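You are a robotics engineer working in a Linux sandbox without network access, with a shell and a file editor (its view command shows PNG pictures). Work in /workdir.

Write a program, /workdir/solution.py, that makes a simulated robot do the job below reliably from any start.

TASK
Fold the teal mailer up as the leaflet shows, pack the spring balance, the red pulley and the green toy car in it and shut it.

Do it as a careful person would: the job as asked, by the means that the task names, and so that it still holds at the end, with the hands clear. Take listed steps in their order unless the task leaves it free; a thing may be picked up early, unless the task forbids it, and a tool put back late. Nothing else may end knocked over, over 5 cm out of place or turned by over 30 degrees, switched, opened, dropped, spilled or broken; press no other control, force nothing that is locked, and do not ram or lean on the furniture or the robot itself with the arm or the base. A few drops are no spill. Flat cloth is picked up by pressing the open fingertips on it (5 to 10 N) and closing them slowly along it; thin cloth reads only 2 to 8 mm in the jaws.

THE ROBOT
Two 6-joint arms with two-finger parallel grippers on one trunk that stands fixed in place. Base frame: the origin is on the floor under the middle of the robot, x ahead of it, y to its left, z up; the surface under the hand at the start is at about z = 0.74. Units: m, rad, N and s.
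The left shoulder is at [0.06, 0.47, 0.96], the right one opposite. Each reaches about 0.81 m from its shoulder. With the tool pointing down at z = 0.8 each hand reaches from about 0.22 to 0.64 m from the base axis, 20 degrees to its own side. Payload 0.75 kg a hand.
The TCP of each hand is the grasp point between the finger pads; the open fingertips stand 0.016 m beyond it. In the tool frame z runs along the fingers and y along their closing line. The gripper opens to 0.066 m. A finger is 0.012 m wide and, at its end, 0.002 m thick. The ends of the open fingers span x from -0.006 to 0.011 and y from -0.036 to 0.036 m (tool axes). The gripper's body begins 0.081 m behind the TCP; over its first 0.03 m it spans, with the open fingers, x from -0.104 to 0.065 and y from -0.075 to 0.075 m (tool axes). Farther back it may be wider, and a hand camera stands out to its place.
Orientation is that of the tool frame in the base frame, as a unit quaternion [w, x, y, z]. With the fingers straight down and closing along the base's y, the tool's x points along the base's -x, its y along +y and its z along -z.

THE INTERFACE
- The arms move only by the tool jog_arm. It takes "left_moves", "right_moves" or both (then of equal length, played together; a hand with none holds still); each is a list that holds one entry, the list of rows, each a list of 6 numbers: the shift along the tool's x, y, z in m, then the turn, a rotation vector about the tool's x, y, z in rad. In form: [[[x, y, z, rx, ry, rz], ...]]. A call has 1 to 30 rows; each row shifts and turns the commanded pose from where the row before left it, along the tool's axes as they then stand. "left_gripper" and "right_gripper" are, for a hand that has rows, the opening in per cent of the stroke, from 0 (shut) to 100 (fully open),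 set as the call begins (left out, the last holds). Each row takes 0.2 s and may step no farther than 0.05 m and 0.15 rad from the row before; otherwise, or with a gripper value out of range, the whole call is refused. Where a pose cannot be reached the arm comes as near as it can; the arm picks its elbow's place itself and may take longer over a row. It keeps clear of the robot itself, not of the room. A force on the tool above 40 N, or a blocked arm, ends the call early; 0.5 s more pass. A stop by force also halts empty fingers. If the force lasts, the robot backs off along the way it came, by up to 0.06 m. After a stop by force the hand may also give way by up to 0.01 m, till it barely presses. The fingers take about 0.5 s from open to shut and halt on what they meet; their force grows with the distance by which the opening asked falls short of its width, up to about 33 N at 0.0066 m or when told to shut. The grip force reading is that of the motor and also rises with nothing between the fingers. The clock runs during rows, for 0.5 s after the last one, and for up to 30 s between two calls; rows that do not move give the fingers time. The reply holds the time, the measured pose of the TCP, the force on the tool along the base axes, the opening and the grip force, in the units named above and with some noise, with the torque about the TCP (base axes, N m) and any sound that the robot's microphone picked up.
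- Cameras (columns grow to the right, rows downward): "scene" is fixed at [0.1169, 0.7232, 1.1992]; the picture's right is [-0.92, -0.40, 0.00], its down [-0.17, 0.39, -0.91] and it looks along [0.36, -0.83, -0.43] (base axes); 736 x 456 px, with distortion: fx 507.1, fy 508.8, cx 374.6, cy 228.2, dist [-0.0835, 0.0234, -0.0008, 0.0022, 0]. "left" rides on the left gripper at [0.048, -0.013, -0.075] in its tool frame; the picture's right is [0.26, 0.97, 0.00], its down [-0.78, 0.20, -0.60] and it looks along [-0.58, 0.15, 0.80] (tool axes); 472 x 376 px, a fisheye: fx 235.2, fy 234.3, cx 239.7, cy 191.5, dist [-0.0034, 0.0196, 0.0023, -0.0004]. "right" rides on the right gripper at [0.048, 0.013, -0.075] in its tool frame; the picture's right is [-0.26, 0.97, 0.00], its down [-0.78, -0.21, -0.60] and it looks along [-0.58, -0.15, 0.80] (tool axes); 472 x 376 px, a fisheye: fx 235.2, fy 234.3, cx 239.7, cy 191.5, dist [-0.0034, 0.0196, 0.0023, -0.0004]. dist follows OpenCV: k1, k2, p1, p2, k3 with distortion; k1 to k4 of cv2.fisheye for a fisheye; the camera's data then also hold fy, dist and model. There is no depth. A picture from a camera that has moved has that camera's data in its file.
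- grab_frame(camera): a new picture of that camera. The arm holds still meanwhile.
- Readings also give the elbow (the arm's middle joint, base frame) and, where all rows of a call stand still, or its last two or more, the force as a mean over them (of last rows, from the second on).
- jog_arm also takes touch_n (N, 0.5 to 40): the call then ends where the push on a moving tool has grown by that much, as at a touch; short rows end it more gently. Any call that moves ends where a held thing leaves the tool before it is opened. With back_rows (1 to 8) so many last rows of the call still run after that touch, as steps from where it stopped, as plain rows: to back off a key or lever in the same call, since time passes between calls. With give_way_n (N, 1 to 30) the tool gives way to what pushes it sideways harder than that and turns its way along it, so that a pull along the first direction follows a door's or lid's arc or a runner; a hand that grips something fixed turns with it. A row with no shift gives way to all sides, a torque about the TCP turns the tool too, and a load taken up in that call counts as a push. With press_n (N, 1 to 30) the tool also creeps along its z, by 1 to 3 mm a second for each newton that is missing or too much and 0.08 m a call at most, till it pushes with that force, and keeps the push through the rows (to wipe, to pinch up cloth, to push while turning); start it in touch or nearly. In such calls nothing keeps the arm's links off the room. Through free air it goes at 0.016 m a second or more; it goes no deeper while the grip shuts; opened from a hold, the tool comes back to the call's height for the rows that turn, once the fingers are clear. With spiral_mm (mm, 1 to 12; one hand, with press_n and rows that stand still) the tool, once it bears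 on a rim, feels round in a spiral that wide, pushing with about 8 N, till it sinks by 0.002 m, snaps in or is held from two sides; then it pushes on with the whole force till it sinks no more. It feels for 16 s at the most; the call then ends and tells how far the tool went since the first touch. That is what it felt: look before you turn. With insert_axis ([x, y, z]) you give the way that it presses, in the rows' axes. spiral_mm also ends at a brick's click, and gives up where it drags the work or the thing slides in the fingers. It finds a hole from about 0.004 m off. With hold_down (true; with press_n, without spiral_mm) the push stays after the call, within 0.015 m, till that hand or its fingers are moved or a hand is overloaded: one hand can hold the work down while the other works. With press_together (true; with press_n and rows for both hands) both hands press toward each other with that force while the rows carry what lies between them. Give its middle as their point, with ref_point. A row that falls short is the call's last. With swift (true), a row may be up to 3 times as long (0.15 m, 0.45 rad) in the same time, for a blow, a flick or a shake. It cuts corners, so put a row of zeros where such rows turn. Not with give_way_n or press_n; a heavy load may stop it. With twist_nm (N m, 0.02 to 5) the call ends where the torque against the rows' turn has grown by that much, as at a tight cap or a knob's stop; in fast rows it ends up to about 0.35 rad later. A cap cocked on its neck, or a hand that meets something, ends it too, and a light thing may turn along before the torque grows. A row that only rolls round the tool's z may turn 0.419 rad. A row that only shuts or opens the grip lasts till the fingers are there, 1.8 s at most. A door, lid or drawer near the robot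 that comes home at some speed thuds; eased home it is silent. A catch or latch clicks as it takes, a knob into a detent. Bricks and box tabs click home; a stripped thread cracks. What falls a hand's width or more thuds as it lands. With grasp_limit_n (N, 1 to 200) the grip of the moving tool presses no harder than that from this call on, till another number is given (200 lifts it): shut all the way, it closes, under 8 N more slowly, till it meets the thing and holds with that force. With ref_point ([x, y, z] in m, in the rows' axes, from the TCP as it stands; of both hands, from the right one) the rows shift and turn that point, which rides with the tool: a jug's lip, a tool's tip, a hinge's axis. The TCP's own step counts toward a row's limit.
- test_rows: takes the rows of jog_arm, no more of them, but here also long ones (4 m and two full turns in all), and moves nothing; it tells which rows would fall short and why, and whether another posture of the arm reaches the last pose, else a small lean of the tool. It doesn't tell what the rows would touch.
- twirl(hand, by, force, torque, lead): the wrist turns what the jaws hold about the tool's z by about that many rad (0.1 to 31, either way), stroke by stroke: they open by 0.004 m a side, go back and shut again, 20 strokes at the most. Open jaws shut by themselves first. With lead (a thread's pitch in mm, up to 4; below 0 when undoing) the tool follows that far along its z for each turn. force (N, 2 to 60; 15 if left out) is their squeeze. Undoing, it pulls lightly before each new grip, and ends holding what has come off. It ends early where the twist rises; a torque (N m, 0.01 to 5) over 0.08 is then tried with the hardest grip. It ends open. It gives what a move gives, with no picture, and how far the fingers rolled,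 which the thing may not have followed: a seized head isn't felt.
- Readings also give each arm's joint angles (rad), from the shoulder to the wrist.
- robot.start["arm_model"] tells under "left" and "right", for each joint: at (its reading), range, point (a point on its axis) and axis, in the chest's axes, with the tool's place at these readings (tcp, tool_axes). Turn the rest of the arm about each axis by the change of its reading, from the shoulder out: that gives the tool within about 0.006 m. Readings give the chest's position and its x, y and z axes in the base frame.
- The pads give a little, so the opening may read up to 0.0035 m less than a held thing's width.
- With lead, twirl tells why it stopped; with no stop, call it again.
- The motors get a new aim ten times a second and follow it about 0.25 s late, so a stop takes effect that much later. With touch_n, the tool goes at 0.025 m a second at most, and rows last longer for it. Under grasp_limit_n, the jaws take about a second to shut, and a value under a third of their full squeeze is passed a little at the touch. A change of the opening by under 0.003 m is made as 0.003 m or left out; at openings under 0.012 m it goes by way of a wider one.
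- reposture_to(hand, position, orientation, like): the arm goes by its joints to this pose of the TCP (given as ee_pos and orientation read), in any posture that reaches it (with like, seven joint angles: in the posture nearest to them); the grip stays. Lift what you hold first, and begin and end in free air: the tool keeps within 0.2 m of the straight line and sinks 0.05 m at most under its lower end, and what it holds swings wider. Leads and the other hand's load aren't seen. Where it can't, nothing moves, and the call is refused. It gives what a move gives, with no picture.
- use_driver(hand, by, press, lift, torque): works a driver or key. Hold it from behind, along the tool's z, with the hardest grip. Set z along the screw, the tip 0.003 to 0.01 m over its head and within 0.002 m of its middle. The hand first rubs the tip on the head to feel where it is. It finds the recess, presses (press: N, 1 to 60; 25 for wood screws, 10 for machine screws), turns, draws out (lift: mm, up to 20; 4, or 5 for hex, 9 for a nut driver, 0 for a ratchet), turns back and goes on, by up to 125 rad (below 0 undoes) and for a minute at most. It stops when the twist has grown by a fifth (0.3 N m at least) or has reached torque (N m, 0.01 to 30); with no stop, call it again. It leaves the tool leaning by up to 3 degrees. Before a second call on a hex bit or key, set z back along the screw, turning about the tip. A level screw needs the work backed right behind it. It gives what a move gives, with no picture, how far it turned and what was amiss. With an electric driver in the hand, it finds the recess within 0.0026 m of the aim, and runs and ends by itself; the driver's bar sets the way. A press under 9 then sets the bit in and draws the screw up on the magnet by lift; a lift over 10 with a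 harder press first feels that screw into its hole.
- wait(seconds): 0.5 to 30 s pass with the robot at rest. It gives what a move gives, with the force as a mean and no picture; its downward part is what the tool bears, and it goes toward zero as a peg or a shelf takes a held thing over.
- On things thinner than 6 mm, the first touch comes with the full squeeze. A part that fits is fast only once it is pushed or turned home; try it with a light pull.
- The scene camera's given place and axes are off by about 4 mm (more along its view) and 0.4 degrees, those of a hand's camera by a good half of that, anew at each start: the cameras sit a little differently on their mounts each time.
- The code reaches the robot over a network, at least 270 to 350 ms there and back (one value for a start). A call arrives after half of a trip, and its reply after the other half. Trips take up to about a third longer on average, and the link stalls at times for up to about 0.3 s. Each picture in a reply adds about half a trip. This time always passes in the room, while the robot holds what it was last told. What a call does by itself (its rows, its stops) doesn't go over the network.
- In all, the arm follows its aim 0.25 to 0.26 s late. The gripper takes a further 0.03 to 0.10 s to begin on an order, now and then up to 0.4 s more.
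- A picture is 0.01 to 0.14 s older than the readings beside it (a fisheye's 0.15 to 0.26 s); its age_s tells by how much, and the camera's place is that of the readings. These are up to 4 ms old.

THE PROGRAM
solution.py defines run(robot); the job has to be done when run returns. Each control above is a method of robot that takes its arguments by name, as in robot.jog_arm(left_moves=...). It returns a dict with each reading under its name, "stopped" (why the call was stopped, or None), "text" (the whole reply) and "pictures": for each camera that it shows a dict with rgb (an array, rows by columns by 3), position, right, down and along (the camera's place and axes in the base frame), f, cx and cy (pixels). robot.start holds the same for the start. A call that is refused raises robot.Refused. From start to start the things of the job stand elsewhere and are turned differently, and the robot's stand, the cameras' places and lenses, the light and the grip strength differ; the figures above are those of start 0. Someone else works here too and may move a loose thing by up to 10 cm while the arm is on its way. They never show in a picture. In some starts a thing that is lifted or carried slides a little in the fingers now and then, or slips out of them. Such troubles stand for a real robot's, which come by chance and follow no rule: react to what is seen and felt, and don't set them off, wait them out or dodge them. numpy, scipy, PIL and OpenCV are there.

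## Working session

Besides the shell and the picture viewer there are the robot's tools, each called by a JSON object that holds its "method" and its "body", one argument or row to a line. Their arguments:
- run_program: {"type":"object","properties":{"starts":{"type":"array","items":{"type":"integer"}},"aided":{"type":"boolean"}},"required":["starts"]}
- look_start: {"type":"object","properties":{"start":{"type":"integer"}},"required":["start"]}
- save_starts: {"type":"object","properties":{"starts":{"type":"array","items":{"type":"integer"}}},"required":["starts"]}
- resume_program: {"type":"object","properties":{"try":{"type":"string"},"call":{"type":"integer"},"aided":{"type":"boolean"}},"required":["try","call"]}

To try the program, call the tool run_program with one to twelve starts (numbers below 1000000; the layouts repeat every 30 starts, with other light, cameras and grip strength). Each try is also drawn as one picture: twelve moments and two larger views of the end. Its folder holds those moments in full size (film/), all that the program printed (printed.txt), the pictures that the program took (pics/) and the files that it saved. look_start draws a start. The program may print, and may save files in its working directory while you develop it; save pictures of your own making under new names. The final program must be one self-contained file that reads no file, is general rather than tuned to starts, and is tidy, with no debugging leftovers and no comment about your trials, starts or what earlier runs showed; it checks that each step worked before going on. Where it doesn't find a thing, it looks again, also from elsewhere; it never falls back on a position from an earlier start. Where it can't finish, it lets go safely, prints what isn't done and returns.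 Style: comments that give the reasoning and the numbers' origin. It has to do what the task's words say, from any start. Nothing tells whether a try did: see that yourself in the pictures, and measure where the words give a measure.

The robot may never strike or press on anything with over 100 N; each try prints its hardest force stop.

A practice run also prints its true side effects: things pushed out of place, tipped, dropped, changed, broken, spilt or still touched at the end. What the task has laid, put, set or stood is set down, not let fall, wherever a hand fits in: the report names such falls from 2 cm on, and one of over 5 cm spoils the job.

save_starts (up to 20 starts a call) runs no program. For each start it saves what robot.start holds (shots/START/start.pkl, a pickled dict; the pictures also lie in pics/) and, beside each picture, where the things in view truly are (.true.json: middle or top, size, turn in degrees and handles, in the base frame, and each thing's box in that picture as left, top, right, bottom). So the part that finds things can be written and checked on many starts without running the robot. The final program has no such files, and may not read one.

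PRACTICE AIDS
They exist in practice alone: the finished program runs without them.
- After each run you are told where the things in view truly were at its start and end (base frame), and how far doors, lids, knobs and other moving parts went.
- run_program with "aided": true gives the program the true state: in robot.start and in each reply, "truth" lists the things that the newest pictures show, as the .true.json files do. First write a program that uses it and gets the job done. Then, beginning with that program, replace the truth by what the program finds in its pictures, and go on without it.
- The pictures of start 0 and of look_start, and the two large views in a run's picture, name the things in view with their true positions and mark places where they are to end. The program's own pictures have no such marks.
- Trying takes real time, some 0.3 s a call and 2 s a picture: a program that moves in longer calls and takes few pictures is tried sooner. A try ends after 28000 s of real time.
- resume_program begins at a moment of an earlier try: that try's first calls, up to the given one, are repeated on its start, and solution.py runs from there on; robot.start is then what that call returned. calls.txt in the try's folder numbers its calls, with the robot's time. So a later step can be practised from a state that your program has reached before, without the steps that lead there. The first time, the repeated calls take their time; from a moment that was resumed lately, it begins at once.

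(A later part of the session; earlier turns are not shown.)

```bash
cd /workdir/dev; cat geo.py model.py core.py
```

```text
import json, pickle, time
import numpy as np, cv2
from scipy.spatial.transform import Rotation as Rot
from scipy.optimize import least_squares
def A(*a): return np.array(a, float)
def unit(v): v=np.asarray(v,float); return v/np.linalg.norm(v)
def rotv(v): return Rot.from_rotvec(v).as_matrix()
def logr(R): return Rot.from_matrix(R).as_rotvec()
def q2R(q): return Rot.from_quat([q[1],q[2],q[3],q[0]]).as_matrix()
def R2q(R): q=Rot.from_matrix(R).as_quat(); return [q[3],q[0],q[1],q[2]]
def Rx(a): return rotv([np.radians(a),0,0])
def Ry(a): return rotv([0,np.radians(a),0])
def Rz(a): return rotv([0,0,np.radians(a)])
def T_(R=np.eye(3),p=(0,0,0)):
    T=np.eye(4);T[:3,:3]=R;T[:3,3]=p;return T
def inv(T): return T_(T[:3,:3].T,-T[:3,:3].T@T[:3,3])
def app(T,p): return np.asarray(p)@T[:3,:3].T+T[:3,3]
def camT(c):
    R=np.array([c['right'],c['down'],c['along']],float).T
    u,_,v=np.linalg.svd(R); return T_(u@v,c['position'])
def proj_c(c,P):
    P=np.atleast_2d(P); d=np.asarray(c['dist'],float)
    if c['model']=='fisheye':
        r=np.hypot(P[:,0],P[:,1])+1e-12; t=np.arctan2(r,P[:,2]); t2=t*t
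        s=t*(1+t2*(d[0]+t2*(d[1]+t2*(d[2]+t2*d[3]))))/r
        x,y=P[:,0]*s,P[:,1]*s
    else:
        z=np.maximum(P[:,2],1e-3); a,b=P[:,0]/z,P[:,1]/z; r2=np.minimum(a*a+b*b,2.0)
        s=1+r2*(d[0]+r2*(d[1]+r2*d[4]))
        x=a*s+2*d[2]*a*b+d[3]*(r2+2*a*a); y=b*s+d[2]*(r2+2*b*b)+2*d[3]*a*b
    return np.stack([c['f']*x+c['cx'],c['fy']*y+c['cy']],1)
def proj(c,P,T=None): return proj_c(c,app(inv(camT(c) if T is None else T),P))
def rays_c(c,px):
    px=np.atleast_2d(np.asarray(px,float)); d=np.asarray(c['dist'],float)
    x=(px[:,0]-c['cx'])/c['f']; y=(px[:,1]-c['cy'])/c['fy']
    if c['model']=='fisheye':
        r=np.hypot(x,y)+1e-12; t=r.copy()
        for _ in range(8):
            t2=t*t; t=r/(1+t2*(d[0]+t2*(d[1]+t2*(d[2]+t2*d[3]))))
        return np.stack([np.sin(t)*x/r,np.sin(t)*y/r,np.cos(t)],1)
    a,b=x.copy(),y.copy()
    for _ in range(8):
        r2=a*a+b*b; s=1+r2*(d[0]+r2*(d[1]+r2*d[4]))
        a,b=(x-2*d[2]*a*b-d[3]*(r2+2*a*a))/s,(y-d[2]*(r2+2*b*b)-2*d[3]*a*b)/s
    v=np.stack([a,b,np.ones_like(a)],1); return v/np.linalg.norm(v,axis=1,keepdims=True)
def onplane(c,px,z,T=None):
    T=camT(c) if T is None else T
    v=rays_c(c,px)@T[:3,:3].T; return T[:3,3]+v*((z-T[2,3])/v[:,2])[:,None]
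SIGN={'left':-1.,'right':1.}
def shoulder(h): return A(.06,-.47*SIGN[h],.96)
L1,L1OFF,L2,L3=np.hypot(.3,.06),np.arctan2(.06,.3),.3,.1998
QLO=A(-3.054,-1.815,.035,-3.054,-1.833,-3.054);QHI=A(3.054,1.222,3.107,3.054,2.199,3.054)
TOOL0=np.array([[0,0,1],[0,1,0],[-1,0,0]],float)
def fk(h,q,allp=False):
    s=SIGN[h]; R=rotv([0,0,s*q[0]]); p=shoulder(h)
    e=p+R@rotv([0,q[1]+L1OFF,0])@A(0,0,L1)
    R=R@rotv([0,q[1]+q[2]-np.pi/2,0]); w=e+R[:,0]*L2
    R=R@rotv([s*q[3],0,0])@rotv([0,q[4],0])@rotv([s*q[5],0,0])@TOOL0
    T=T_(R,w+R[:,2]*L3)
    return (T,e,w) if allp else T
def ik(h,T,flip=False):
    s=SIGN[h]; w=T[:3,3]-T[:3,2]*L3-shoulder(h); d=np.linalg.norm(w)
    az=np.arctan2(w[1],w[0]); el=np.arctan2(w[2],np.hypot(w[0],w[1]))
    c=(L1*L1+d*d-L2*L2)/(2*L1*d)
    if abs(c)>1: return None
    up=el+np.arccos(c); q1=np.pi/2-up-L1OFF
    bend=np.pi-np.arccos((L1*L1+L2*L2-d*d)/(2*L1*L2)); q2=bend+L1OFF
    R=(rotv([0,0,az])@rotv([0,q1+q2-np.pi/2,0])).T@T[:3,:3]@TOOL0.T
    q4=np.arccos(np.clip(R[0,0],-1,1)); q3=np.arctan2(R[1,0],-R[2,0]); q5=np.arctan2(R[0,1],R[0,2])
    if flip: q4=-q4; q3=(q3+2*np.pi)%(2*np.pi)-np.pi; q5=(q5+2*np.pi)%(2*np.pi)-np.pi
    return A(s*az,q1,q2,s*q3,q4,s*q5)
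def toolR(z,xhint):
    z=unit(z); x=unit(np.asarray(xhint,float)-z*np.dot(xhint,z)); return np.array([x,np.cross(z,x),z]).T
DOWN=np.diag([-1.,1,-1])
TH=3.0
def mirror(poly,su,sv): return [(u*su,v*sv) for u,v in poly]
def make_panels():
    # name: parent, pivot (u,v), axis (u,v), outline; the outline's closing edge is the hinge
    P={'base':(None,(0,0),(1,0),[(-54,-88.2),(54,-88.2),(54,88.2),(-54,88.2)])}
    notch=[(-113+10*np.cos(a),10*np.sin(a)) for a in np.linspace(-np.pi/2,np.pi/2,5)]
    P['front']=('base',(-54,0),(0,1),[(-54,-85),(-113,-85)]+notch+[(-113,85),(-54,85)])
    P['back']=('base',(54,0),(0,-1),[(54,-85),(113,-85),(113,85),(54,85)])
    P['lid']=('back',(113,0),(0,-1),[(113,-76.7),(217.7,-76.7),(217.7,76.7),(113,76.7)])
    t=[(217.7,72.5),(254,72),(263,69),(269.5,62.5),(272,53)]
    P['tuck']=('lid',(217.7,0),(0,-1),mirror(t,1,-1)+t[::-1])
    for s,n in((1,'L'),(-1,'R')):
        ear=[(58,85),(58,130),(61,134),(94.5,134),(108.5,110),(110.5,85)]
        P['fear'+n]=('front',(0,85*s),(s,0),mirror(ear,-1,s))
        P['bear'+n]=('back',(0,85*s),(s,0),mirror(ear,1,s))
        P['outer'+n]=('base',(0,88.2*s),(s,0),mirror([(-55,88.2),(-55,147.3),(55,147.3),(55,88.2)],1,s))
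        P['top'+n]=('outer'+n,(0,147.3*s),(s,0),mirror([(-51.5,147.3),(-51.5,154.1),(51.5,154.1),(51.5,147.3)],1,s))
        P['inner'+n]=('top'+n,(0,154.1*s),(s,0),mirror([(-51.5,154.1),(-48.5,212),(48.5,212),(51.5,154.1)],1,s))
        P['wing'+n]=('lid',(0,76.7*s),(s,0),mirror([(115,76.7),(118,90),(128,104),(160,127),(194,127),(211,76.7)],1,s))
    return P
PANELS=make_panels()
def frames(ang):
    F={}
    for n,(par,piv,ax,_) in PANELS.items():
        if par is None: F[n]=np.eye(4); continue
        R=rotv(np.radians(ang.get(n,0.))*A(*ax,0)); p=A(*piv,TH/2)/1e3
        F[n]=F[par]@T_(R,p-R@p)
    return F
def inside(poly,q):
    a=np.asarray(poly,float); b=np.roll(a,-1,0)
    x,y=q[:,0,None],q[:,1,None]
    c=((a[:,1]>y)!=(b[:,1]>y))&(x<(b[:,0]-a[:,0])*(y-a[:,1])/(b[:,1]-a[:,1]+1e-12)+a[:,0])
    return c.sum(1)%2==1
def make_rim(step=3.):
    out={}
    for n,(_,_,_,poly) in PANELS.items():
        pts=[];nrm=[]
        for a,b in zip(np.array(poly,float),np.roll(np.array(poly,float),-1,0)):
            l=np.linalg.norm(b-a); k=max(1,int(l/step)); q=a+(b-a)*((np.arange(k)+.5)/k)[:,None]
            e=A(b[1]-a[1],a[0]-b[0])/l
            if inside(poly,((a+b)/2+e*.2)[None])[0]: e=-e
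            free=np.ones(k,bool)
            for m in PANELS:
                if m!=n: free&=~inside(PANELS[m][3],q+e*1.)
            pts.append(q[free]); nrm.append(np.tile(e,(free.sum(),1)))
        out[n]=(np.vstack(pts)/1e3,np.vstack(nrm))
    return out
RIM=make_rim()
def first_hit(F,o,d):
    best=np.full(len(d),np.inf); who=np.full(len(d),-1)
    for i,(n,(_,_,_,poly)) in enumerate(PANELS.items()):
        Ti=inv(F[n]); oo=app(Ti,o); dd=d@Ti[:3,:3].T
        t=(TH/2e3-oo[2])/(dd[:,2]+1e-12); q=(oo+dd*t[:,None])[:,:2]*1e3
        ok=(t>0)&(t<best)&inside(poly,q); best[ok]=t[ok]; who[ok]=i
    return best,who
def tealness(rgb):
    f=cv2.GaussianBlur(rgb.astype(np.float32),(0,0),.6)
    return ((f[...,1]+f[...,2])/2-f[...,0])/(f.sum(2)/3+15)
def sample(im,p): return cv2.remap(im,p[...,0].astype(np.float32),p[...,1].astype(np.float32),cv2.INTER_LINEAR,borderMode=cv2.BORDER_CONSTANT,borderValue=float('nan'))
def outline(c,C,ang):
    """C: camera in the mailer frame. Visible rim points against non-mailer background."""
    F=frames(ang); o=C[:3,3]; N=[];Q=[];P=[];E=[]
    for n,(q,e) in RIM.items():
        if not len(q): continue
        z=TH/1e3 if app(inv(F[n]),o)[2]>TH/2e3 else 0.
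        q3=np.c_[q,np.full(len(q),z)]; N+=[n]*len(q); Q.append(q3); P.append(app(F[n],q3)); E.append(np.c_[e,np.zeros(len(e))]@F[n][:3,:3].T)
    N=np.array(N);Q=np.vstack(Q);P=np.vstack(P);E=np.vstack(E)
    Tn=np.vstack([np.cross(np.c_[RIM[n][1],np.zeros(len(RIM[n][1]))],[0,0,1])@F[n][:3,:3].T for n in RIM if len(RIM[n][0])])
    p=proj(c,P,C); t=proj(c,P+Tn*1e-3,C)-p; nn=np.c_[t[:,1],-t[:,0]]; nn/=np.linalg.norm(nn,axis=1,keepdims=True)+1e-9
    nn*=np.sign(((proj(c,P+E*1e-3,C)-p)*nn).sum(1))[:,None]
    H,W=c['rgb'].shape[:2]; ok=(p[:,0]>3)&(p[:,0]<W-4)&(p[:,1]>3)&(p[:,1]<H-4)&(app(inv(C),P)[:,2]>.01)
    N,Q,P,p,nn=N[ok],Q[ok],P[ok],p[ok],nn[ok]
    d=P-o; r=np.linalg.norm(d,axis=1); t,_=first_hit(F,o,d/r[:,None]); seen=t>r-.008
    _,w=first_hit(F,o,rays_c(c,p+nn*5)@C[:3,:3].T)
    return N,Q,P,p,nn,seen,w<0
def find_edges(teal,bright,p,nn,reach):
    s=np.arange(-reach-3,reach+3.01,.5); pts=p[:,None]+nn[:,None]*s[None,:,None]
    v=sample(teal,pts); g=v[:,:-6]-v[:,6:]; sc=s[3:-3]
    g=np.nan_to_num(g); k=np.argmax(g*(1-.3*(sc/reach)**2),1); i=np.arange(len(k)); k=np.clip(k,1,len(sc)-2)
    a,b,cc=g[i,k-1],g[i,k],g[i,k+1]; off=sc[k]+.25*np.clip((a-cc)/(a-2*b+cc-1e-9),-1,1)
    br=sample(bright,pts); outv=br[i,np.minimum(k+9,len(s)-1)]; inv_=br[i,np.maximum(k-3,0)]
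    return off,(b>.12)&(outv>inv_*.9)
def fit_cam(c,C,ang={},reaches=(25,12,6,3,3)):
    teal=tealness(c['rgb']); bright=c['rgb'].astype(np.float32).mean(2)
    for reach in reaches:
        N,Q,P,p,nn,seen,bg=outline(c,C,ang); k=seen&bg; N,Q,P,p,nn=N[k],Q[k],P[k],p[k],nn[k]
        off,ok=find_edges(teal,bright,p,nn,reach); N,Q,P,tg,nn=N[ok],Q[ok],P[ok],(p+nn*off[:,None])[ok],nn[ok]
        f=lambda x:((proj(c,P,C@T_(rotv(x[:3]),x[3:]))-tg)*nn).sum(1)
        r=least_squares(f,np.zeros(6),loss='cauchy',f_scale=reach/5,x_scale=[1,1,1,.2,.2,.2]); C=C@T_(rotv(r.x[:3]),r.x[3:])
    return C,r.fun,N,Q,tg
def draw(c,C,ang={},sc=2,tg=None):
    im=cv2.resize(c['rgb'][...,::-1].copy(),None,fx=sc,fy=sc,interpolation=cv2.INTER_CUBIC)
    N,Q,P,p,nn,seen,bg=outline(c,C,ang)
    for q,b in zip(p[seen],bg[seen]): cv2.circle(im,tuple(int(v) for v in((q+.5)*sc-.5)*16),12,(0,0,255) if b else(255,0,255),-1,cv2.LINE_AA,4)
    return im
HANDS=('left','right')
TABLE=.74
TIP=.016
STRICT=True
def pitch_loads(h,q):
    T,e,w=fk(h,q,True); s=shoulder(h); d=A(np.cos(SIGN[h]*q[0]),np.sin(SIGN[h]*q[0]),0); c=w+T[:3,2]*.1
    return (.6*(e-s)+(w-s)+1.5*(c-s))@d,((w-e)+1.5*(c-e))@d
def dead_band(h,q):
    a,b=pitch_loads(h,q)
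    return A(0,BAND[0]*a,BAND[1]*b,0,0,0),A(.0017,BAND[2]*a,BAND[3]*b,.003,.004,.003)
STIFF=A(60,290,250,30,90,20)
def jacobian(h,q,at=(0,0,TIP)):
    p=app(fk(h,q),at); return np.array([(app(fk(h,q+d),at)-p)/1e-5 for d in np.eye(6)*1e-5])
BAND=[.0154,.013,.0117,.014]
class Arm:
    def __init__(s,h,start):
        s.h=h; s.dq=np.zeros(6); s.mount=np.eye(4); s.cmd=T_(DOWN,A(*start[h+'_ee_pos'])+A(0,0,.006)); s.update(start)
        s.edge=np.zeros((3,6)); s.exact=False; s.push=np.zeros(3); s.at=A(0,0,TIP); s.side=np.zeros(6); s.goal=s.true(); s.grip=100
    def update(s,r):
        h=s.h; s.read=T_(q2R(r[h+'_orientation']),r[h+'_ee_pos']); s.q=ik(h,s.read,r[h+'_joint angles'][5]<0)
        if s.q is None: s.q=np.delete(r[h+'_joint angles'],2)
        s.gap=r[h+'_finger_gap']; s.force=A(*r[h+'_force'])
    def true(s): return fk(s.h,s.q+s.dq)
    def plan(s,Ts,comp=True,push=None):
        """commanded poses for the true poses Ts"""
        out=[]; q0=s.q.copy(); side=s.side.copy()
        f0=s.push; s.push=f0 if push is None else A(*push)
        for i,T in enumerate(Ts):
            q=ik(s.h,T)
            if q is None: raise ValueError('unreachable %s %s'%(s.h,T[:3,3]))
            q=q-s.dq; d=q-q0
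            if comp:
                mv=abs(d)>.001; side=np.where(mv,np.sign(d),side); q0=np.where(mv,q,q0)
            J=jacobian(s.h,q,s.at); give=J@(f0+(s.push-f0)*(i+1)/len(Ts))/STIFF; more=J@(s.push-f0)/STIFF
            if push is not None: side=np.where(~mv&(abs(more)>.002),np.sign(more),side)
            c,w=dead_band(s.h,q); out.append(fk(s.h,q+give-c+side*w-s.edge[side.astype(int),range(6)]))
        s.side=side
        return out
    def learn(s,q0,gain=.5):
        if not s.exact: return
        c,w=dead_band(s.h,s.q); e=s.q-ik(s.h,s.cmd)-c+s.side*w
        for j in range(6):
            k=int(s.side[j])
            if k and (s.q[j]-q0[j])*k>.001: s.edge[k,j]+=gain*np.clip(e[j]-s.edge[k,j],-.006,.006)
            elif k and (e[j]-s.edge[k,j])*k<0: s.edge[k,j]+=gain*np.clip(e[j]-s.edge[k,j],-.006,.006)
        s.edge[0]=(s.edge[1]+s.edge[-1])/2
def between(a,b,t): return T_(a[:3,:3]@rotv(logr(a[:3,:3].T@b[:3,:3])*t),a[:3,3]*(1-t)+b[:3,3]*t)
def dist(a,b): return np.linalg.norm(a[:3,3]-b[:3,3]),np.linalg.norm(logr(a[:3,:3].T@b[:3,:3]))
class Rig:
    def __init__(s,robot):
        s.r=robot; s.arm={h:Arm(h,robot.start) for h in HANDS}; s.last=robot.start; s.n=0; s.log=[]; s.M=None; s.ang={}; s.views=[]; s.epochs=[]; s.scene=np.eye(4); s.held=None
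    def call(s,name,**kw):
        r=getattr(s.r,name)(**kw); s.n+=1
        if name!='grab_frame':
            s.last=r
            for a in s.arm.values(): a.update(r)
        return r
    def send(s,C,**kw):
        """C: hand -> commanded poses, equally many"""
        rows={h:[] for h in C}; poses={h:[] for h in C}; cur={h:s.arm[h].cmd for h in C}
        for i in range(len(next(iter(C.values())))):
            k=max(int(max(d/.045,a/.14))+1 for d,a in(dist(cur[h],C[h][i]) for h in C))
            for h in C:
                a=cur[h]
                for j in range(1,k+1):
                    b=between(a,C[h][i],j/k); d=inv(cur[h])@b; cur[h]=b; poses[h].append(b)
                    rows[h].append([float(v) for v in(*d[:3,3],*logr(d[:3,:3]))])
        n=len(rows[h])
        for a in range(0,n,30):
            r=s.call('jog_arm',**{h+'_moves':[rows[h][a:a+30]] for h in C},**kw)
            notes=[ln for ln in r['text'].split('\n') if not ln.startswith(('clock','left_','right_','chest','left joints','right joints','stops so far'))]
            if notes: s.say('   !',' | '.join(notes)[:260])
            cut=bool(r['stopped']) or 'approached as far' in r['text']
            for h in C: s.arm[h].cmd=poses[h][min(a+29,n-1)]
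            for h in(HANDS if r['stopped'] else C if cut else()):
                s.arm[h].cmd=s.arm[h].read.copy(); s.arm[h].goal=s.arm[h].true(); s.arm[h].side[:]=0
            if cut and STRICT and 'left the tool' not in(r['stopped'] or ''): raise RuntimeError('cut')
            if cut: break
        return not cut
    def move(s,left=None,right=None,step=.03,turn=.12,still=0,comp=True,free=False,push={},rows=1,tag='',**kw):
        q0={h:a.q for h,a in s.arm.items()}
        G={h:(T if isinstance(T,list) else [T]) for h,T in(('left',left),('right',right)) if T is not None}
        P={h:[] for h in G}
        for i in range(len(next(iter(G.values())))):
            a={h:G[h][i-1] if i else s.arm[h].goal for h in G}
            k=max(max(rows,int(max(d/step,t/turn)-1e-6)+1) for d,t in(dist(a[h],G[h][i]) for h in G))
            for h in G: P[h]+=[between(a[h],G[h][i],j/k) for j in range(1,k+1)]
        C={}
        for h in G:
            C[h]=s.arm[h].plan(P[h],comp,push.get(h)); C[h]+=[C[h][-1]]*still; s.arm[h].goal=G[h][-1]
            if h+'_gripper' in kw: s.arm[h].grip=kw[h+'_gripper']
        ok=s.send(C,**kw); s.note(tag,G)
        if ok and free:
            for h in G: s.arm[h].learn(q0[h])
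        return ok
    def settle(s,*hands,tol=.001,tries=2):
        for _ in range(tries):
            G={h:s.arm[h].goal for h in hands if dist(s.arm[h].true(),s.arm[h].goal)[0]>tol}
            if G: s.move(**G,free=True,tag='_settle')
    def anchor(s,h,T):
        a=s.arm[h]; T=fk(h,ik(h,T)-a.dq)
        s.call('reposture_to',hand=h,position=[float(v) for v in T[:3,3]],orientation=[float(v) for v in R2q(T[:3,:3])])
        a.cmd=T; a.goal=a.true(); a.side[:]=0; a.exact=True; s.note('anchor',[h])
    def look(s,cam,tag=''):
        r=s.call('grab_frame',camera=cam); c=s.picture(r,cam); s.pic(c,r,tag)
        return c
    def picture(s,r,cam):
        c=dict(r['pictures'][cam]); c['name']=cam
        if cam in s.arm: c['q']=s.arm[cam].q.copy(); c['X']=inv(s.arm[cam].read)@camT(c); c['gap']=s.arm[cam].gap
        return c
    def cam_pose(s,c):
        if c['name'] not in s.arm: return camT(c)@s.scene
        a=s.arm[c['name']]; return fk(a.h,c['q']+a.dq)@c['X']@a.mount
def small(x): return T_(rotv(x[:3]),x[3:6])
def log6(T): return np.r_[logr(T[:3,:3]),T[:3,3]]
def flat_pose(x): return T_(rotv([0,0,x[2]]),[x[0],x[1],TABLE])
def yaw_of(M): return np.arctan2(M[1,0],M[0,0])
```

```bash
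cd /workdir/dev; cat find.py ex.py
```

```text
TEAL=.38
def top_view(c,C,im,z,lo,size,res):
    """im seen from above on the plane z; rows run along x, columns along y"""
    x,y=np.meshgrid(lo[0]+res*np.arange(size[0]),lo[1]+res*np.arange(size[1]),indexing='ij')
    P=app(inv(C),np.stack([x.ravel(),y.ravel(),np.full(x.size,z)],1)); p=proj_c(c,P); p[P[:,2]<.01]=-9
    return sample(im,p.reshape(*size,2))
def match_blank(c,C,res=.005):
    lo=A(-.1,-.6); v=top_view(c,C,tealness(c['rgb']),TABLE,lo,(220,280),res); v=np.where(np.isnan(v),0,np.where(v>TEAL,1,-.3)).astype(np.float32); best=(0,None)
    for yaw in range(-180,180,5):
        k=np.zeros((125,125),np.uint8)
        for *_,poly in PANELS.values(): cv2.fillPoly(k,[np.round((np.array(poly)@Rz(yaw)[:2,:2].T/1e3/res+62)[:,::-1]*16).astype(np.int32)],1,shift=4)
        r=cv2.filter2D(v,-1,(2.*k-cv2.dilate(k,np.ones((7,7)))).astype(np.float32),borderType=cv2.BORDER_CONSTANT)/k.sum(); i=np.unravel_index(r.argmax(),r.shape)
        if r[i]>best[0]: best=(r[i],T_(Rz(yaw),(*(lo+res*A(*i)),TABLE)))
    return best
def blank_view(c,C,reaches):
    """the camera's pose over the flat blank and its weight, or None"""
    try: C=fit_cam(c,C,reaches=reaches)[0]
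    except ValueError: return None
    N,Q,P,p,nn,seen,bg=outline(c,C,{}); k=seen&bg
    if k.sum()<80: return None
    off,ok=find_edges(tealness(c['rgb']),c['rgb'].astype(np.float32).mean(2),p[k],nn[k],3); ok&=abs(off)<1
    if ok.sum()<max(70,.3*k.sum()) or np.median(abs(off[ok]))>.48: return None
    P,p,nn=P[k][ok],p[k][ok],nn[k][ok]
    J=np.array([((proj(c,P,C@small(d))-p)*nn).sum(1)/1e-5 for d in np.eye(6)*1e-5]).T
    S=np.linalg.inv(J.T@J/2.**2+np.eye(6))+np.diag([.003]*3+[.0005]*3)**2
    return dict(h=c['name'],q=c.get('q'),X=c.get('X',camT(c)),C=C,W=np.linalg.cholesky(np.linalg.inv(S)).T,n=(ok.sum(),k.sum(),np.median(abs(off[ok]))))
def add_view(g,c):
    C=g.cam_pose(c); v=blank_view(c,inv(g.M)@C,(12,8,5,3,3)) if g.M is not None else None
    if v is None:
        score,M=match_blank(c,C)
        v=blank_view(c,inv(M)@C,(20,12,6,3,3)) if score>.15 else None
    if v is None: return False
    if g.M is None:
        M=C@inv(v['C']); g.M=flat_pose((*M[:2,3],yaw_of(M))); g.epochs.append(g.M)
    g.views.append(dict(v,epoch=len(g.epochs)-1)); calibrate(g); return True
SIGMA=np.r_[np.tile(A(.02,.02,.025,.04,.04,.03,.004,.004,.004,.002,.002,.002),2),.005,.005,.005,.004,.004,.008]
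def calibrate(g):
    def res(x):
        o=[x[:30]/SIGMA]; Ms=[flat_pose(m) for m in x[30:].reshape(-1,3)]
        for v in g.views:
            y=x[:12] if v['h']=='left' else x[12:24]
            C=v['X']@small(x[24:30]) if v['h']=='scene' else fk(v['h'],v['q']+y[:6])@v['X']@small(y[6:])
            o.append(v['W']@log6(inv(Ms[v['epoch']]@v['C'])@C))
        return np.concatenate(o)
    x=np.concatenate([np.r_[a.dq,log6(a.mount)] for a in g.arm.values()]+[log6(g.scene)]+[(*M[:2,3],yaw_of(M)) for M in g.epochs])
    r=least_squares(res,x,loss='soft_l1',f_scale=2.,x_scale=.01,max_nfev=25); x=r.x
    for a,y in zip(g.arm.values(),(x[:12],x[12:24])): a.dq=y[:6]; a.mount=small(y[6:]); a.goal=a.true()
    g.scene=small(x[24:30]); g.epochs=[flat_pose(m) for m in x[30:].reshape(-1,3)]; g.M=g.epochs[-1]
    g.misfit=np.sqrt((r.fun[30:].reshape(-1,6)**2).mean(1))
def survey_pose(g,h,dx,dy,z,lean,roll):
    s=-SIGN[h]; p=A(g.M[0,3]+dx,g.M[1,3]+dy*s,z)
    for _ in range(40):
        T=T_(toolR((lean[0],-s*lean[1],-1),(-np.cos(roll),-s*np.sin(roll),0)),p); q=ik(h,T)
        if q is not None and q[2]>.55 and q[1]<1.1: break
        p=p+unit((shoulder(h)-p)*[1,1,0])*.01
    return T
FAR=((.02,.06,.98,(0,.3),0),(.04,.02,.9,(-.2,.45),-.6),(.02,0,.86,(-.1,.7),.3))
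NEAR=((.05,0,.93,(-.3,.45),0),(.07,.04,.85,(-.3,.15),-1.2),(.04,-.02,.84,(-.1,.8),-.2),(.08,0,.86,(-.3,.7),1.0),(.11,.0,.86,(-.5,.5),0))
def park(g,h): return T_(toolR((0,.3*SIGN[h],-1),(-1,0,0)),(.35,np.clip(g.M[1,3]-SIGN[h]*.27,-.3,.42),.97))
def survey(g,h,poses):
    for p in poses:
        g.move(**{h:survey_pose(g,h,*p)},tag='_survey',free=True,step=.045,turn=.14); add_view(g,g.look(h,'cal'))
def colours(rgb):
    f=cv2.GaussianBlur(rgb.astype(np.float32),(0,0),.6)+6; l=np.log(f); a,b=l[...,0]-l[...,1],l[...,1]-l[...,2]
    grey=(f.mean(2)>70)&(f.max(2)<250)&(np.hypot(a,b)<.22)
    if grey.sum()>500: a,b=a-np.median(a[grey]),b-np.median(b[grey])
    return a,b,f.mean(2)
BOARD=.022
CAR,PULLEY,BALANCE='green toy car','red pulley','spring balance'
GOODS={CAR:((76,30,20),lambda a,b:(a<-.22)&(b>.2)),PULLEY:((42,20,17),lambda a,b:(a>.65)&(b<.28)),BALANCE:((93,20,17),lambda a,b:(b>.55)&(a>0)&(a<.42))}
def wood(a,b): return (a>.1)&(a<.42)&(b>.17)
def blobs(c,C,test,z,res,bridge):
    """outlines (base x, y) of the patches of one colour, laid on the plane z"""
    a,b,_=colours(c['rgb']); lo=A(.15,-.6); m=top_view(c,C,test(a,b).astype(np.float32),z,lo,(int(.55/res),int(1.05/res)),res)>.5
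    k=int(bridge/res)|1; whole=cv2.morphologyEx(m.astype(np.uint8),cv2.MORPH_CLOSE,cv2.getStructuringElement(cv2.MORPH_ELLIPSE,(k,k)))
    out=cv2.findContours(whole,cv2.RETR_EXTERNAL,cv2.CHAIN_APPROX_SIMPLE)[0]
    return [cv2.convexHull((lo+res*o[:,0,::-1]).astype(np.float32))[:,0] for o in out if len(o)>3]
def rectangle(hull):
    p=cv2.boxPoints(cv2.minAreaRect(hull*1e3)).astype(float)/1e3; e=sorted((p[1]-p[0],p[2]-p[1]),key=np.linalg.norm)
    return p.mean(0),np.arctan2(e[1][1],e[1][0]),np.linalg.norm(e[1])*1e3,np.linalg.norm(e[0])*1e3
def find_board(c,C):
    for o in sorted(blobs(c,C,wood,TABLE+BOARD,.002,.004),key=cv2.contourArea)[::-1][:1]:
        if cv2.contourArea(o)>.01: return o.astype(float)
def find_good(c,C,name,foot):
    (length,width,height),test=GOODS[name]; best=None
    for o in blobs(c,C,test,foot+height/2e3,.001,.022):
        p,yaw,l,w=rectangle(o); miss=np.hypot(l-length,w-width)
        if l>.5*length and miss<45 and(best is None or miss<best[0]): best=(miss,T_(rotv([0,0,yaw]),(*p,foot)))
    if best and name==PULLEY:
        miss,P=best; red=top_view(c,inv(P)@C,colours(c['rgb'])[0],height/1e3,(-.015,-.004),(31,9),.001)
        if np.nanmean(red[:13])<np.nanmean(red[-13:]): best=(miss,P@T_(Rz(180)))
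    return best
MIR=np.diag([1.,-1,1,1])
MID=A(.0025,0,TIP)
OTHER={'left':'right','right':'left'}
def cs(a): return np.cos(np.radians(a)),np.sin(np.radians(a))
def aim(az,el,x=(0,0,-1)): return toolR(-(Rz(az)@Ry(-el)@A(1,0,0)),x)
def Q(R,p,at=MID): return T_(R,A(*p)/1e3-R@A(*at))
def off(T,u=0,v=0,z=0): return T_(p=A(u,v,z)/1e3)@T
def own(h,T): return T if h=='left' else MIR@T@MIR
def steps(a,b,d): return np.linspace(a,b,int(abs(a-b)/d)+2)[1:]
class Hand:
    """one hand, addressed in the mailer's frame and mirrored for the right one"""
    def __init__(s,g,h): s.g=g; s.h=h; s.a=g.arm[h]; s.s=-SIGN[h]; s.n='L' if h=='left' else 'R'
    def world(s,T): return s.g.M@own(s.h,T)
    def local(s,T): return own(s.h,inv(s.g.M)@T)
    def goal(s): return s.local(s.a.goal)
    def point(s,at): s.a.at=A(*at)*[1,s.s,1]
    def pos(s): return app(inv(s.g.M)@s.a.true(),s.a.at)*[1e3,1e3*s.s,1e3]
    def force(s): return s.g.M[:3,:3].T@s.a.force*[1,s.s,1]
    def go(s,T=None,push=None,gap=None,tag='_',**kw):
        Ts=[s.a.goal] if T is None else [s.world(t) for t in(T if isinstance(T,list) else [T])]
        if gap is not None: kw[s.h+'_gripper']=float(np.clip(gap/.66,0,100))
        if push is not None: kw['push']={s.h:s.g.M[:3,:3]@(A(*push)*[1,s.s,1])}
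        ok=s.g.move(**{s.h:Ts},tag=tag,**kw)
        if not ok and getattr(s.g,'held',None) and s.g.held[0]!=s.h:
            s.g.note('holder',[s.g.held[0]]); h,T,F=s.g.held; s.g.arm[h].push=np.zeros(3); s.g.move(**{h:T},push={h:(0,0,-F)},rows=2,tag='repress')
        if not ok: ok=s.g.move(**{s.h:Ts[-1]},tag=tag+' again',**kw)
        return ok
    def travel(s,T,gap=None,**kw):
        qs=[ik(s.h,s.a.goal),ik(s.h,s.world(T))]; s.a.push=np.zeros(3)
        if app(s.goal(),MID)[2]>.2>app(T,MID)[2] and dist(s.goal(),LOOK)[0]<.03: qs.insert(1,ik(s.h,s.world(HUB)))
        return s.go([s.local(fk(s.h,a+(b-a)*t)) for a,b in zip(qs,qs[1:]) for t in steps(0,1,.1/(abs(b-a).max()+1e-6))],gap=gap,step=.045,turn=.14,free=True,**kw)
    def settle(s): s.g.settle(s.h)
    def error(s): return s.pos()-app(inv(s.g.M)@s.a.goal,s.a.at)*[1e3,1e3*s.s,1e3]
    def load(s): return s.g.M[:3,:3].T@s.a.push*[1,s.s,1]
    def insist(s,tol=1.2,tries=3,k=(.3,.3,.6),tag='_'):
        for _ in range(tries):
            e=s.error()
            if abs(e).max()<tol: break
            s.go(push=s.load()-np.clip(e*k,-2,2),rows=1,still=1,tag=tag)
    def by(s,u=0,v=0,z=0,**kw): return s.go(off(s.goal(),u,v,z),**kw)
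    def hold(s,R,p,gap,F=15,high=70):
        at=A(.0025-.0065*np.sign(R[2,0])*(abs(R[2,0])>.1),0,TIP); s.point(at)
        s.travel(Q(R,(*p,high),at),gap); s.go(Q(R,(*p,12),at),free=True); s.settle()
        s.go(Q(R,(*p,3),at),step=.004); s.go(push=(0,0,-F),rows=3,still=1,tag='hold'); s.g.held=(s.h,s.a.goal,F)
    def unhold(s,up=80):
        s.g.held=None; s.go(push=(0,0,0),rows=2); s.by(z=7,rows=2); s.go(gap=12,still=2); T=s.goal(); s.go(off(T,*(T[:3,2]*up/T[2,2])))
HOLD_R=aim(100,60,(0,0,1))
def hold_base(H,v=13,F=15): H.hold(HOLD_R,(-17,v),0,F,high=90)
def hold_flap(H): H.hold(aim(90,60,(0,0,-1)),(0,160),0)
def pad(v,z,u=0,tilt=15,x=-1,finger=1,gap=66,lean=0):
    """the tip of the outer (1) or inner (-1) finger at (u,v,z), the jaws closing along v"""
    return Q(aim(90,90-tilt,(x,0,0))@Ry(lean*x),A(u,v,z)-finger*gap/2*A(0,cs(tilt)[0],-cs(tilt)[1]))
def lift_edge(H,u,v0,r,top=36,tilt=15,F=8,anchor=(0,-150),x=-1,dwell=0):
    H.point(A(.0025,-.033*x,TIP)); d=unit(A(anchor[0]-u,anchor[1]-v0-r,0))*F
    pt=lambda rr,th=0,dz=0:pad(v0+rr*cs(th)[0],.6+dz+rr*cs(th)[1],u,tilt,x)
    H.travel(pt(r+6,0,70),66); H.go(pt(r+6,0,8),free=True); H.settle()
    H.go(pt(r+6,0,-1),step=.003,push=(0,0,-2),tag='touch')
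    H.go(pt(r-2,0,-1),rows=3,still=1,push=d+(0,0,-2),tag='side'); e=np.clip(H.pos()[1]-v0-r,-6,0); v0+=e
    H.go(pt(r,0,6),rows=4,push=d,tag='up')
    H.go([pt(r,t) for t in steps(np.degrees(6/r),top,np.degrees(3/r))],push=d*.7+(0,0,-1.5),tag='arc')
    if dwell: H.g.call('wait',seconds=dwell); H.go(tag='dwelt')
    H.go(pt(r+2,top),rows=2,push=(0,0,0)); H.go(pt(r+20,top*.6),tag='off')
    return pt
def ear_pose(w,th,el,r=36,d=10):
    """pinch on the left ear of wall w (+1 back) at wall angle th; the ear bends into the tool's plane"""
    z=aim(90,el)[:,2]; wall='back' if w>0 else 'front'; n='bearL' if w>0 else 'fearL'
    zw=frames({wall:th})[wall][:3,:3].T@z; a=np.degrees(np.arctan2(-zw[2],-zw[1]))
    F=frames({wall:th,n:a})[n]; y=F[:3,2]; R=np.array([np.cross(y,z),y,z]).T
    if (R[:,0]@F[:3,0]>0)!=(w>0): R=R*[-1,-1,1]
    return Q(R,app(F,A(w*(54+r),85+d,1.5)/1e3)*1e3)
def wall_path(w,a,b): return [ear_pose(w,t,np.interp(t,(0,50,130),(42,35,35))) for t in steps(a,b,4)]
def raise_wall(H,w):
    lift_edge(H,78*w,85,49); H.point(MID); T=ear_pose(w,0,42,33,28)
    H.by(z=70); H.travel(off(T,0,45,70),45); H.go(off(T,0,30,0),free=True); H.settle()
    H.go(T,step=.006,tag='scoop'); H.go(gap=10,still=2)
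    H.go(ear_pose(w,0,42),step=.006,tag='deep'); H.go(gap=0,still=2,tag='pinch')
    if H.a.gap<.001: raise RuntimeError('no ear')
    for a,b,F in((0,40,2.5),(40,90,2.5),(90,143,2)): H.go(wall_path(w,a,b),push=(-F*w,0,0),tag='raise%d'%b)
    H.g.call('wait',seconds=30); H.go(tag='dwelt')
    H.go(wall_path(w,143,90),push=(0,0,0)); H.go(gap=53,still=2); H.by(v=60,tag='out')
def ear_push(w,a,th=80,d=36,r=24,gap=7):
    wall='back' if w>0 else 'front'; n='bearL' if w>0 else 'fearL'
    p=app(frames({wall:th,n:a})[n],A(w*(54+r),85+d,1.5-gap)/1e3)*1e3
    az=np.interp(a,(0,90,170),(75,90,105) if w>0 else (80,80,70))
    up=np.interp(a,(-20,45),(6,0))
    return Q(aim(az,37+up)@Rz(-90) if w>0 else aim(az,40+up)@Rz(-135),p)
def fold_ear(H,w,top=175,th=82,dwell=3):
    H.point(MID); E=lambda a:ear_push(w,a,th,r=np.interp(a,(20,70,130),(33,25,13)))
    H.travel(off(E(-20),0,40,45),0); H.go(E(-20),free=True); H.settle()
    for a,b in((-20,90),(90,140),(140,top)): H.go([E(t) for t in steps(a,b,9)],tag='ear%d'%b)
    if dwell: H.g.call('wait',seconds=dwell); H.go(tag='dwelt')
    H.go([E(t) for t in steps(top,75,10)]); H.by(0,60,50,tag='earback')
def right_walls(H):
    H.point(MID); F=lambda u,z=48:jaw(62,z,72,0,0,u,8); B=lambda u,v=115,z=112:jaw(v,z,50,0,0,u,0)
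    H.travel(F(-98,85),0); H.go(F(-98),free=True); H.settle(); H.go(F(-59),step=.008,still=2,tag='front up'); H.go(F(-90),step=.008,tag='let'); H.go(F(-90,90))
    H.travel(B(20,160,130)); H.go(B(120,150,120),free=True); H.go(B(120),free=True); H.settle(); H.go(B(52),step=.008,still=2,tag='back up'); H.go(B(100),step=.008,tag='let'); H.go(B(100,165,125))
def jaw(v,z,ang,gap,finger,u=-9,lean=None):
    """tip of the outer (1) or inner (-1) finger at (v,z); the tool rises at ang from the outward horizontal"""
    return pad(v,z,u,90-ang,-1,finger,gap,np.interp(ang,(45,80),(0,21)) if lean is None else lean)
def on_outer(t,r,out=0): return A(88.2,1.5)+r*A(*cs(t))+out*A(*cs(t-90))
def on_inner(t,total,s=41):
    """point on the inner wall's outside, s from its crease; the top crease takes the first 92 degrees"""
    top=min(total-10,92); return on_outer(t,59.1)+6.8*A(*cs(t+top))+s*A(*cs(t+total))+1.5*A(*cs(t+total-90))
HUB=jaw(200,150,60,0,0,-10,0)
def withdraw(H,to=HUB,gap=None):
    T=H.goal(); H.point(MID); z=max(app(T,MID)[2]*1e3,110); H.go([off(T,0,0,z-app(T,MID)[2]*1e3),Q(T[:3,:3],(-10,200,max(z,150)))],step=.04); H.travel(to,gap)
def ridge(z,u=-8,v=82.5): return Q(aim(180,76,(0,1,0)),(u,v,z))
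def press_ridge(H,Fs=(8,12,16,20,25,30)):
    H.point(MID); H.travel(ridge(100),0); H.go(ridge(72),free=True); H.settle(); H.go(ridge(63),step=.004,tag='near')
    for F in Fs: H.go(push=(0,0,-F),rows=2,still=1,tag='press%d'%F)
    H.go(push=(0,0,0),rows=2); H.by(z=50,tag='up')
def on_flap(t,top,inner,s,out=1.5): return on_outer(t,59.1)+6.8*A(*cs(t+top))+s*A(*cs(t+top+inner))+out*A(*cs(t+top+inner-90))
def raise_side2(H):
    lift_edge(H,-20,151,61,top=38,tilt=15,anchor=(0,0),dwell=3); H.point(MID); J=lambda p,el:jaw(*p,el,56,1)
    H.go(J((220,28),58),gap=56); H.go(J((217,5),58),free=True); H.settle(); H.go(tag='down')
    H.go([J((202,5),54),J((172,9),50)],step=.008,tag='under')
    for t,el in((25,48),(50,48),(70,50),(90,52)): H.go(J(on_flap(t,3,15,15),el),step=.008,tag='raise')
    for top,el in((20,52),(40,54),(60,56),(80,58),(95,60)): H.go(J(on_flap(91,top,15,15),el),step=.005,tag='top')
    H.g.call('wait',seconds=5); H.go(tag='dwelt')
    H.go([J(on_flap(t,top,15,15),56) for t,top in((88,60),(65,45),(40,40))],step=.008,tag='back'); H.by(v=25,tag='off')
def roll_side2(H):
    H.point(MID); P=lambda t,total,ang,gap,dv=0,dz=0:jaw(*on_inner(t,total)+(dv,dz),ang,gap,-1)
    H.go(P(45,57,62,56,55,0),gap=56); H.go(P(45,57,62,56,12),free=True)
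    for a in((50,60,65),(70,72,70),(83,85,72),(85,105,74)): H.go(P(*a,56),step=.006,tag='ell')
    for a in((87,120,77,52),(89,135,82,42),(90,150,87,33)): H.go(P(*a),gap=a[3],rows=3,push=(0,0,-3),tag='roll')
    z=H.pos()[2]; H.go(jaw(79,z,90,0,0),push=(0,0,0),gap=22,rows=3,tag='level'); H.go(jaw(84.5,z,90,0,0),push=(0,0,2),gap=0,rows=3,still=2,tag='home')
    if H.a.gap>.011: H.go(push=(0,0,7),rows=2,still=2,tag='lift')
    if H.a.gap>.011: raise RuntimeError('stall')
    H.go(gap=24,still=1,push=(0,0,0)); H.go(jaw(84.5,38,90,24,0)); H.go(gap=0,still=5,grasp_limit_n=10,tag='light')
    H.go(jaw(84.5,28,90,24,0),push=(0,0,-18),rows=3,still=1,tag='drag')
    H.go(push=(0,0,0),rows=2); H.go(gap=36,still=2,grasp_limit_n=200); H.by(z=75,tag='away')
BOX=dict(front=88,back=88,**{n+s:90 for n in('fear','bear','outer','top','inner') for s in 'LR'})
def hold_pose(z=46,u=-20): return jaw(84.8,z,90,0,0,u,34)
def hold_wall(H,F=8):
    H.point(MID); H.travel(off(hold_pose(),-20,0,55),36); H.go(hold_pose(),free=True,tag='at'); H.settle(); H.go(gap=0,still=3,tag='pinch'); H.go(push=(0,0,-F),rows=2,still=1,tag='hold'); H.g.held=(H.h,H.a.goal,F)
def let_wall(H): H.g.held=None; H.go(push=(0,0,0),rows=2); H.go(gap=36,still=2); H.by(-20,0,60)
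def tuck_pose(t,lid=0,s=24,dep=12,skew=25):
    F=frames(dict(BOX,lid=lid,tuck=t))['tuck']; z=-F[:3,:3]@A(cs(skew)[1],cs(skew)[0],0)
    return Q(toolR(z,F[:3,0]),app(F,A(217.7+s,72-dep,1.5)/1e3)*1e3)
def back_off(T,d): return T@T_(p=(0,0,-d/1e3))
def fold_tuck(H,top=125,dwell=10):
    H.point(MID); H.travel(back_off(tuck_pose(0),60),50); H.go(tuck_pose(0),free=True); H.settle(); H.go(gap=0,still=3,tag='pinch')
    for a,b in((0,45),(45,90),(90,top)): H.go([tuck_pose(t) for t in steps(a,b,6)],tag='tuck%d'%b)
    H.go([tuck_pose(t) for t in steps(top,top*.55-3,7)],tag='back'); H.go(gap=30,still=2); H.go(back_off(H.goal(),60),tag='out')
def wing_pose(w,el=58,a=65,d=39):
    F=frames(dict(BOX,wingL=w))['wingL']; z=-F[:3,:3]@A(cs(el)[1],cs(el)[0],0)
    return Q(toolR(z,-F[:3,0]),app(F,A(113+a,76.7+d,1.5)/1e3)*1e3)
def beside(u,v,z=118): return Q(aim(90,20,(0,0,-1)),(u,v,z))
def fold_wing(H,top=80,dwell=30):
    H.point(MID); H.travel(back_off(wing_pose(0),50),50); H.go(wing_pose(0),free=True); H.settle(); H.go(gap=0,still=3,tag='pinch')
    for a,b in((0,45),(45,top)): H.go([wing_pose(t) for t in steps(a,b,6)],tag='wing%d'%b)
    H.g.call('wait',seconds=10); H.go([wing_pose(t) for t in steps(top,45,7)],tag='back'); H.go(gap=30,still=2); H.go(back_off(H.goal(),45),tag='out')
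    H.by(v=40); H.travel(beside(54,160),44); H.go(beside(54,125),free=True); H.settle()
    for u,v in((54,103),(49,90),(47,76),(49,61),(52,48)): H.go(beside(u,v),step=.006,tag='in')
    H.go(beside(52,48),gap=30,rows=3,tag='shut'); H.go(beside(52,48),gap=18,rows=3,still=2,tag='flat')
    H.g.call('wait',seconds=dwell); H.go(tag='dwelt'); H.go(beside(45,55),gap=46,rows=3,still=1,tag='open'); H.go(beside(45,135),tag='off')
def ridge_hold(z): return jaw(84,z,54,0,0,-5,0)
def hold_ridge(H,F=8):
    H.point(MID); H.travel(off(ridge_hold(90),0,30,0),0); H.go(ridge_hold(72),free=True); H.settle(); H.go(ridge_hold(63),step=.004); H.go(push=(0,0,-F),rows=2,still=1,tag='hold'); H.g.held=(H.h,H.a.goal,F)
def lid_points(L,t,a=72,s=28):
    F=frames(dict(back=90,lid=L,tuck=t)); return app(F['lid'],A(113+a,0,0)/1e3)*1e3,app(F['tuck'],A(217.7+s,0,0)/1e3)*1e3
def lid_jaw(p,beta,gap,v=12,lean=5):
    """the rear fingertip at p; the tool's top leans to the front by beta"""
    R=Ry(-beta)@aim(90,90-lean,(0,1,0)); return Q(R,p+A(0,v,0)-gap/2*(Ry(-beta)@A(1,0,0)))
def on_lid(L,a,out): return app(frames(dict(back=90,lid=L))['lid'],A(113+a,0,-out)/1e3)*1e3
def back_pose(L,gap=0,v=-5): return Q(aim(163,np.interp(L,(-60,0),(55,40)),(0,0,-1)),on_lid(L,82,-5-gap)+(0,v,0))
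def lean_lid(H,top=-68):
    H.point(MID); H.travel(back_off(back_pose(0,25),50),0); H.go(back_pose(0,25),free=True)
    for a,b in((10,-25),(-25,-50),(-50,top)): H.go([back_pose(L) for L in steps(a,b,5)],push=(1,0,-.5),tag='lean%d'%b)
    H.go([back_pose(L) for L in steps(top,-25,8)],push=(0,0,0),tag='back'); H.go(back_off(H.goal(),70),tag='off')
def swing_pose(L,gap=0,v=-20): return Q(aim(90,65,(0,1,0)),(on_lid(L,88,4) if L>0 else on_lid(L,106,0)+(9,0,-17))+(gap,v,0))
def swing_lid(H,L0=-35,top=50):
    H.point(MID); H.travel(off(swing_pose(L0,20),0,30,65),0); H.go(swing_pose(L0,20),free=True)
    for a,b in((L0,0),(0,30),(30,top)): H.go([swing_pose(L) for L in steps(a,b,5)],push=(-1,0,-1),tag='lid%d'%b)
    H.go([swing_pose(L) for L in steps(top,0,8)],push=(0,0,0),tag='back'); H.by(15,20,60,tag='off')
def fork(L,t,beta,extra=0,s=30,v=-5):
    """front fingertip on the tuck, rear one on the lid's back (extra behind it)"""
    q=lid_points(L,t,s=s)[1]; e=A(cs(beta)[0],0,cs(beta)[1]); p=on_lid(L,0,0); n=on_lid(L,0,1)-p
    gap=(p-q)@n/(e@n)+extra; return lid_jaw(q+e*gap,beta,gap,v=v,lean=12),gap
def tuck_in(H,O,L0=10,t0=54,t=117):
    H.point(MID); B=lambda L:np.interp(L,(-20,10,70),(-10,5,28))
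    T,gap=fork(L0,t0,B(L0),12); H.travel(back_off(T,50),gap); H.go(back_off(T,6),free=True); H.settle()
    for k,ex in((75,9),(95,7),(107,4),(t,0)): T,gap=fork(L0,k,B(L0),ex); H.go(T,gap=gap,push=(0,0,-2),rows=3,tag='fork%d'%k)
    for L in(*steps(L0,52,12),58,64,70): T,gap=fork(L,t,B(L)); H.go(T,gap=gap,push=(-.5,0,-2),rows=3,tag='in%d'%L)
    H.go(lid_jaw(lid_points(72,0)[0],10,56,v=0),gap=56,push=(0,0,-1),rows=3,tag='open'); O.unhold(); withdraw(O)
    for L,b in((78,0),(84,-8),(90,-12)): H.go(lid_jaw(lid_points(L,0)[0],b,56,v=0),rows=2,tag='lid%d'%L)
```

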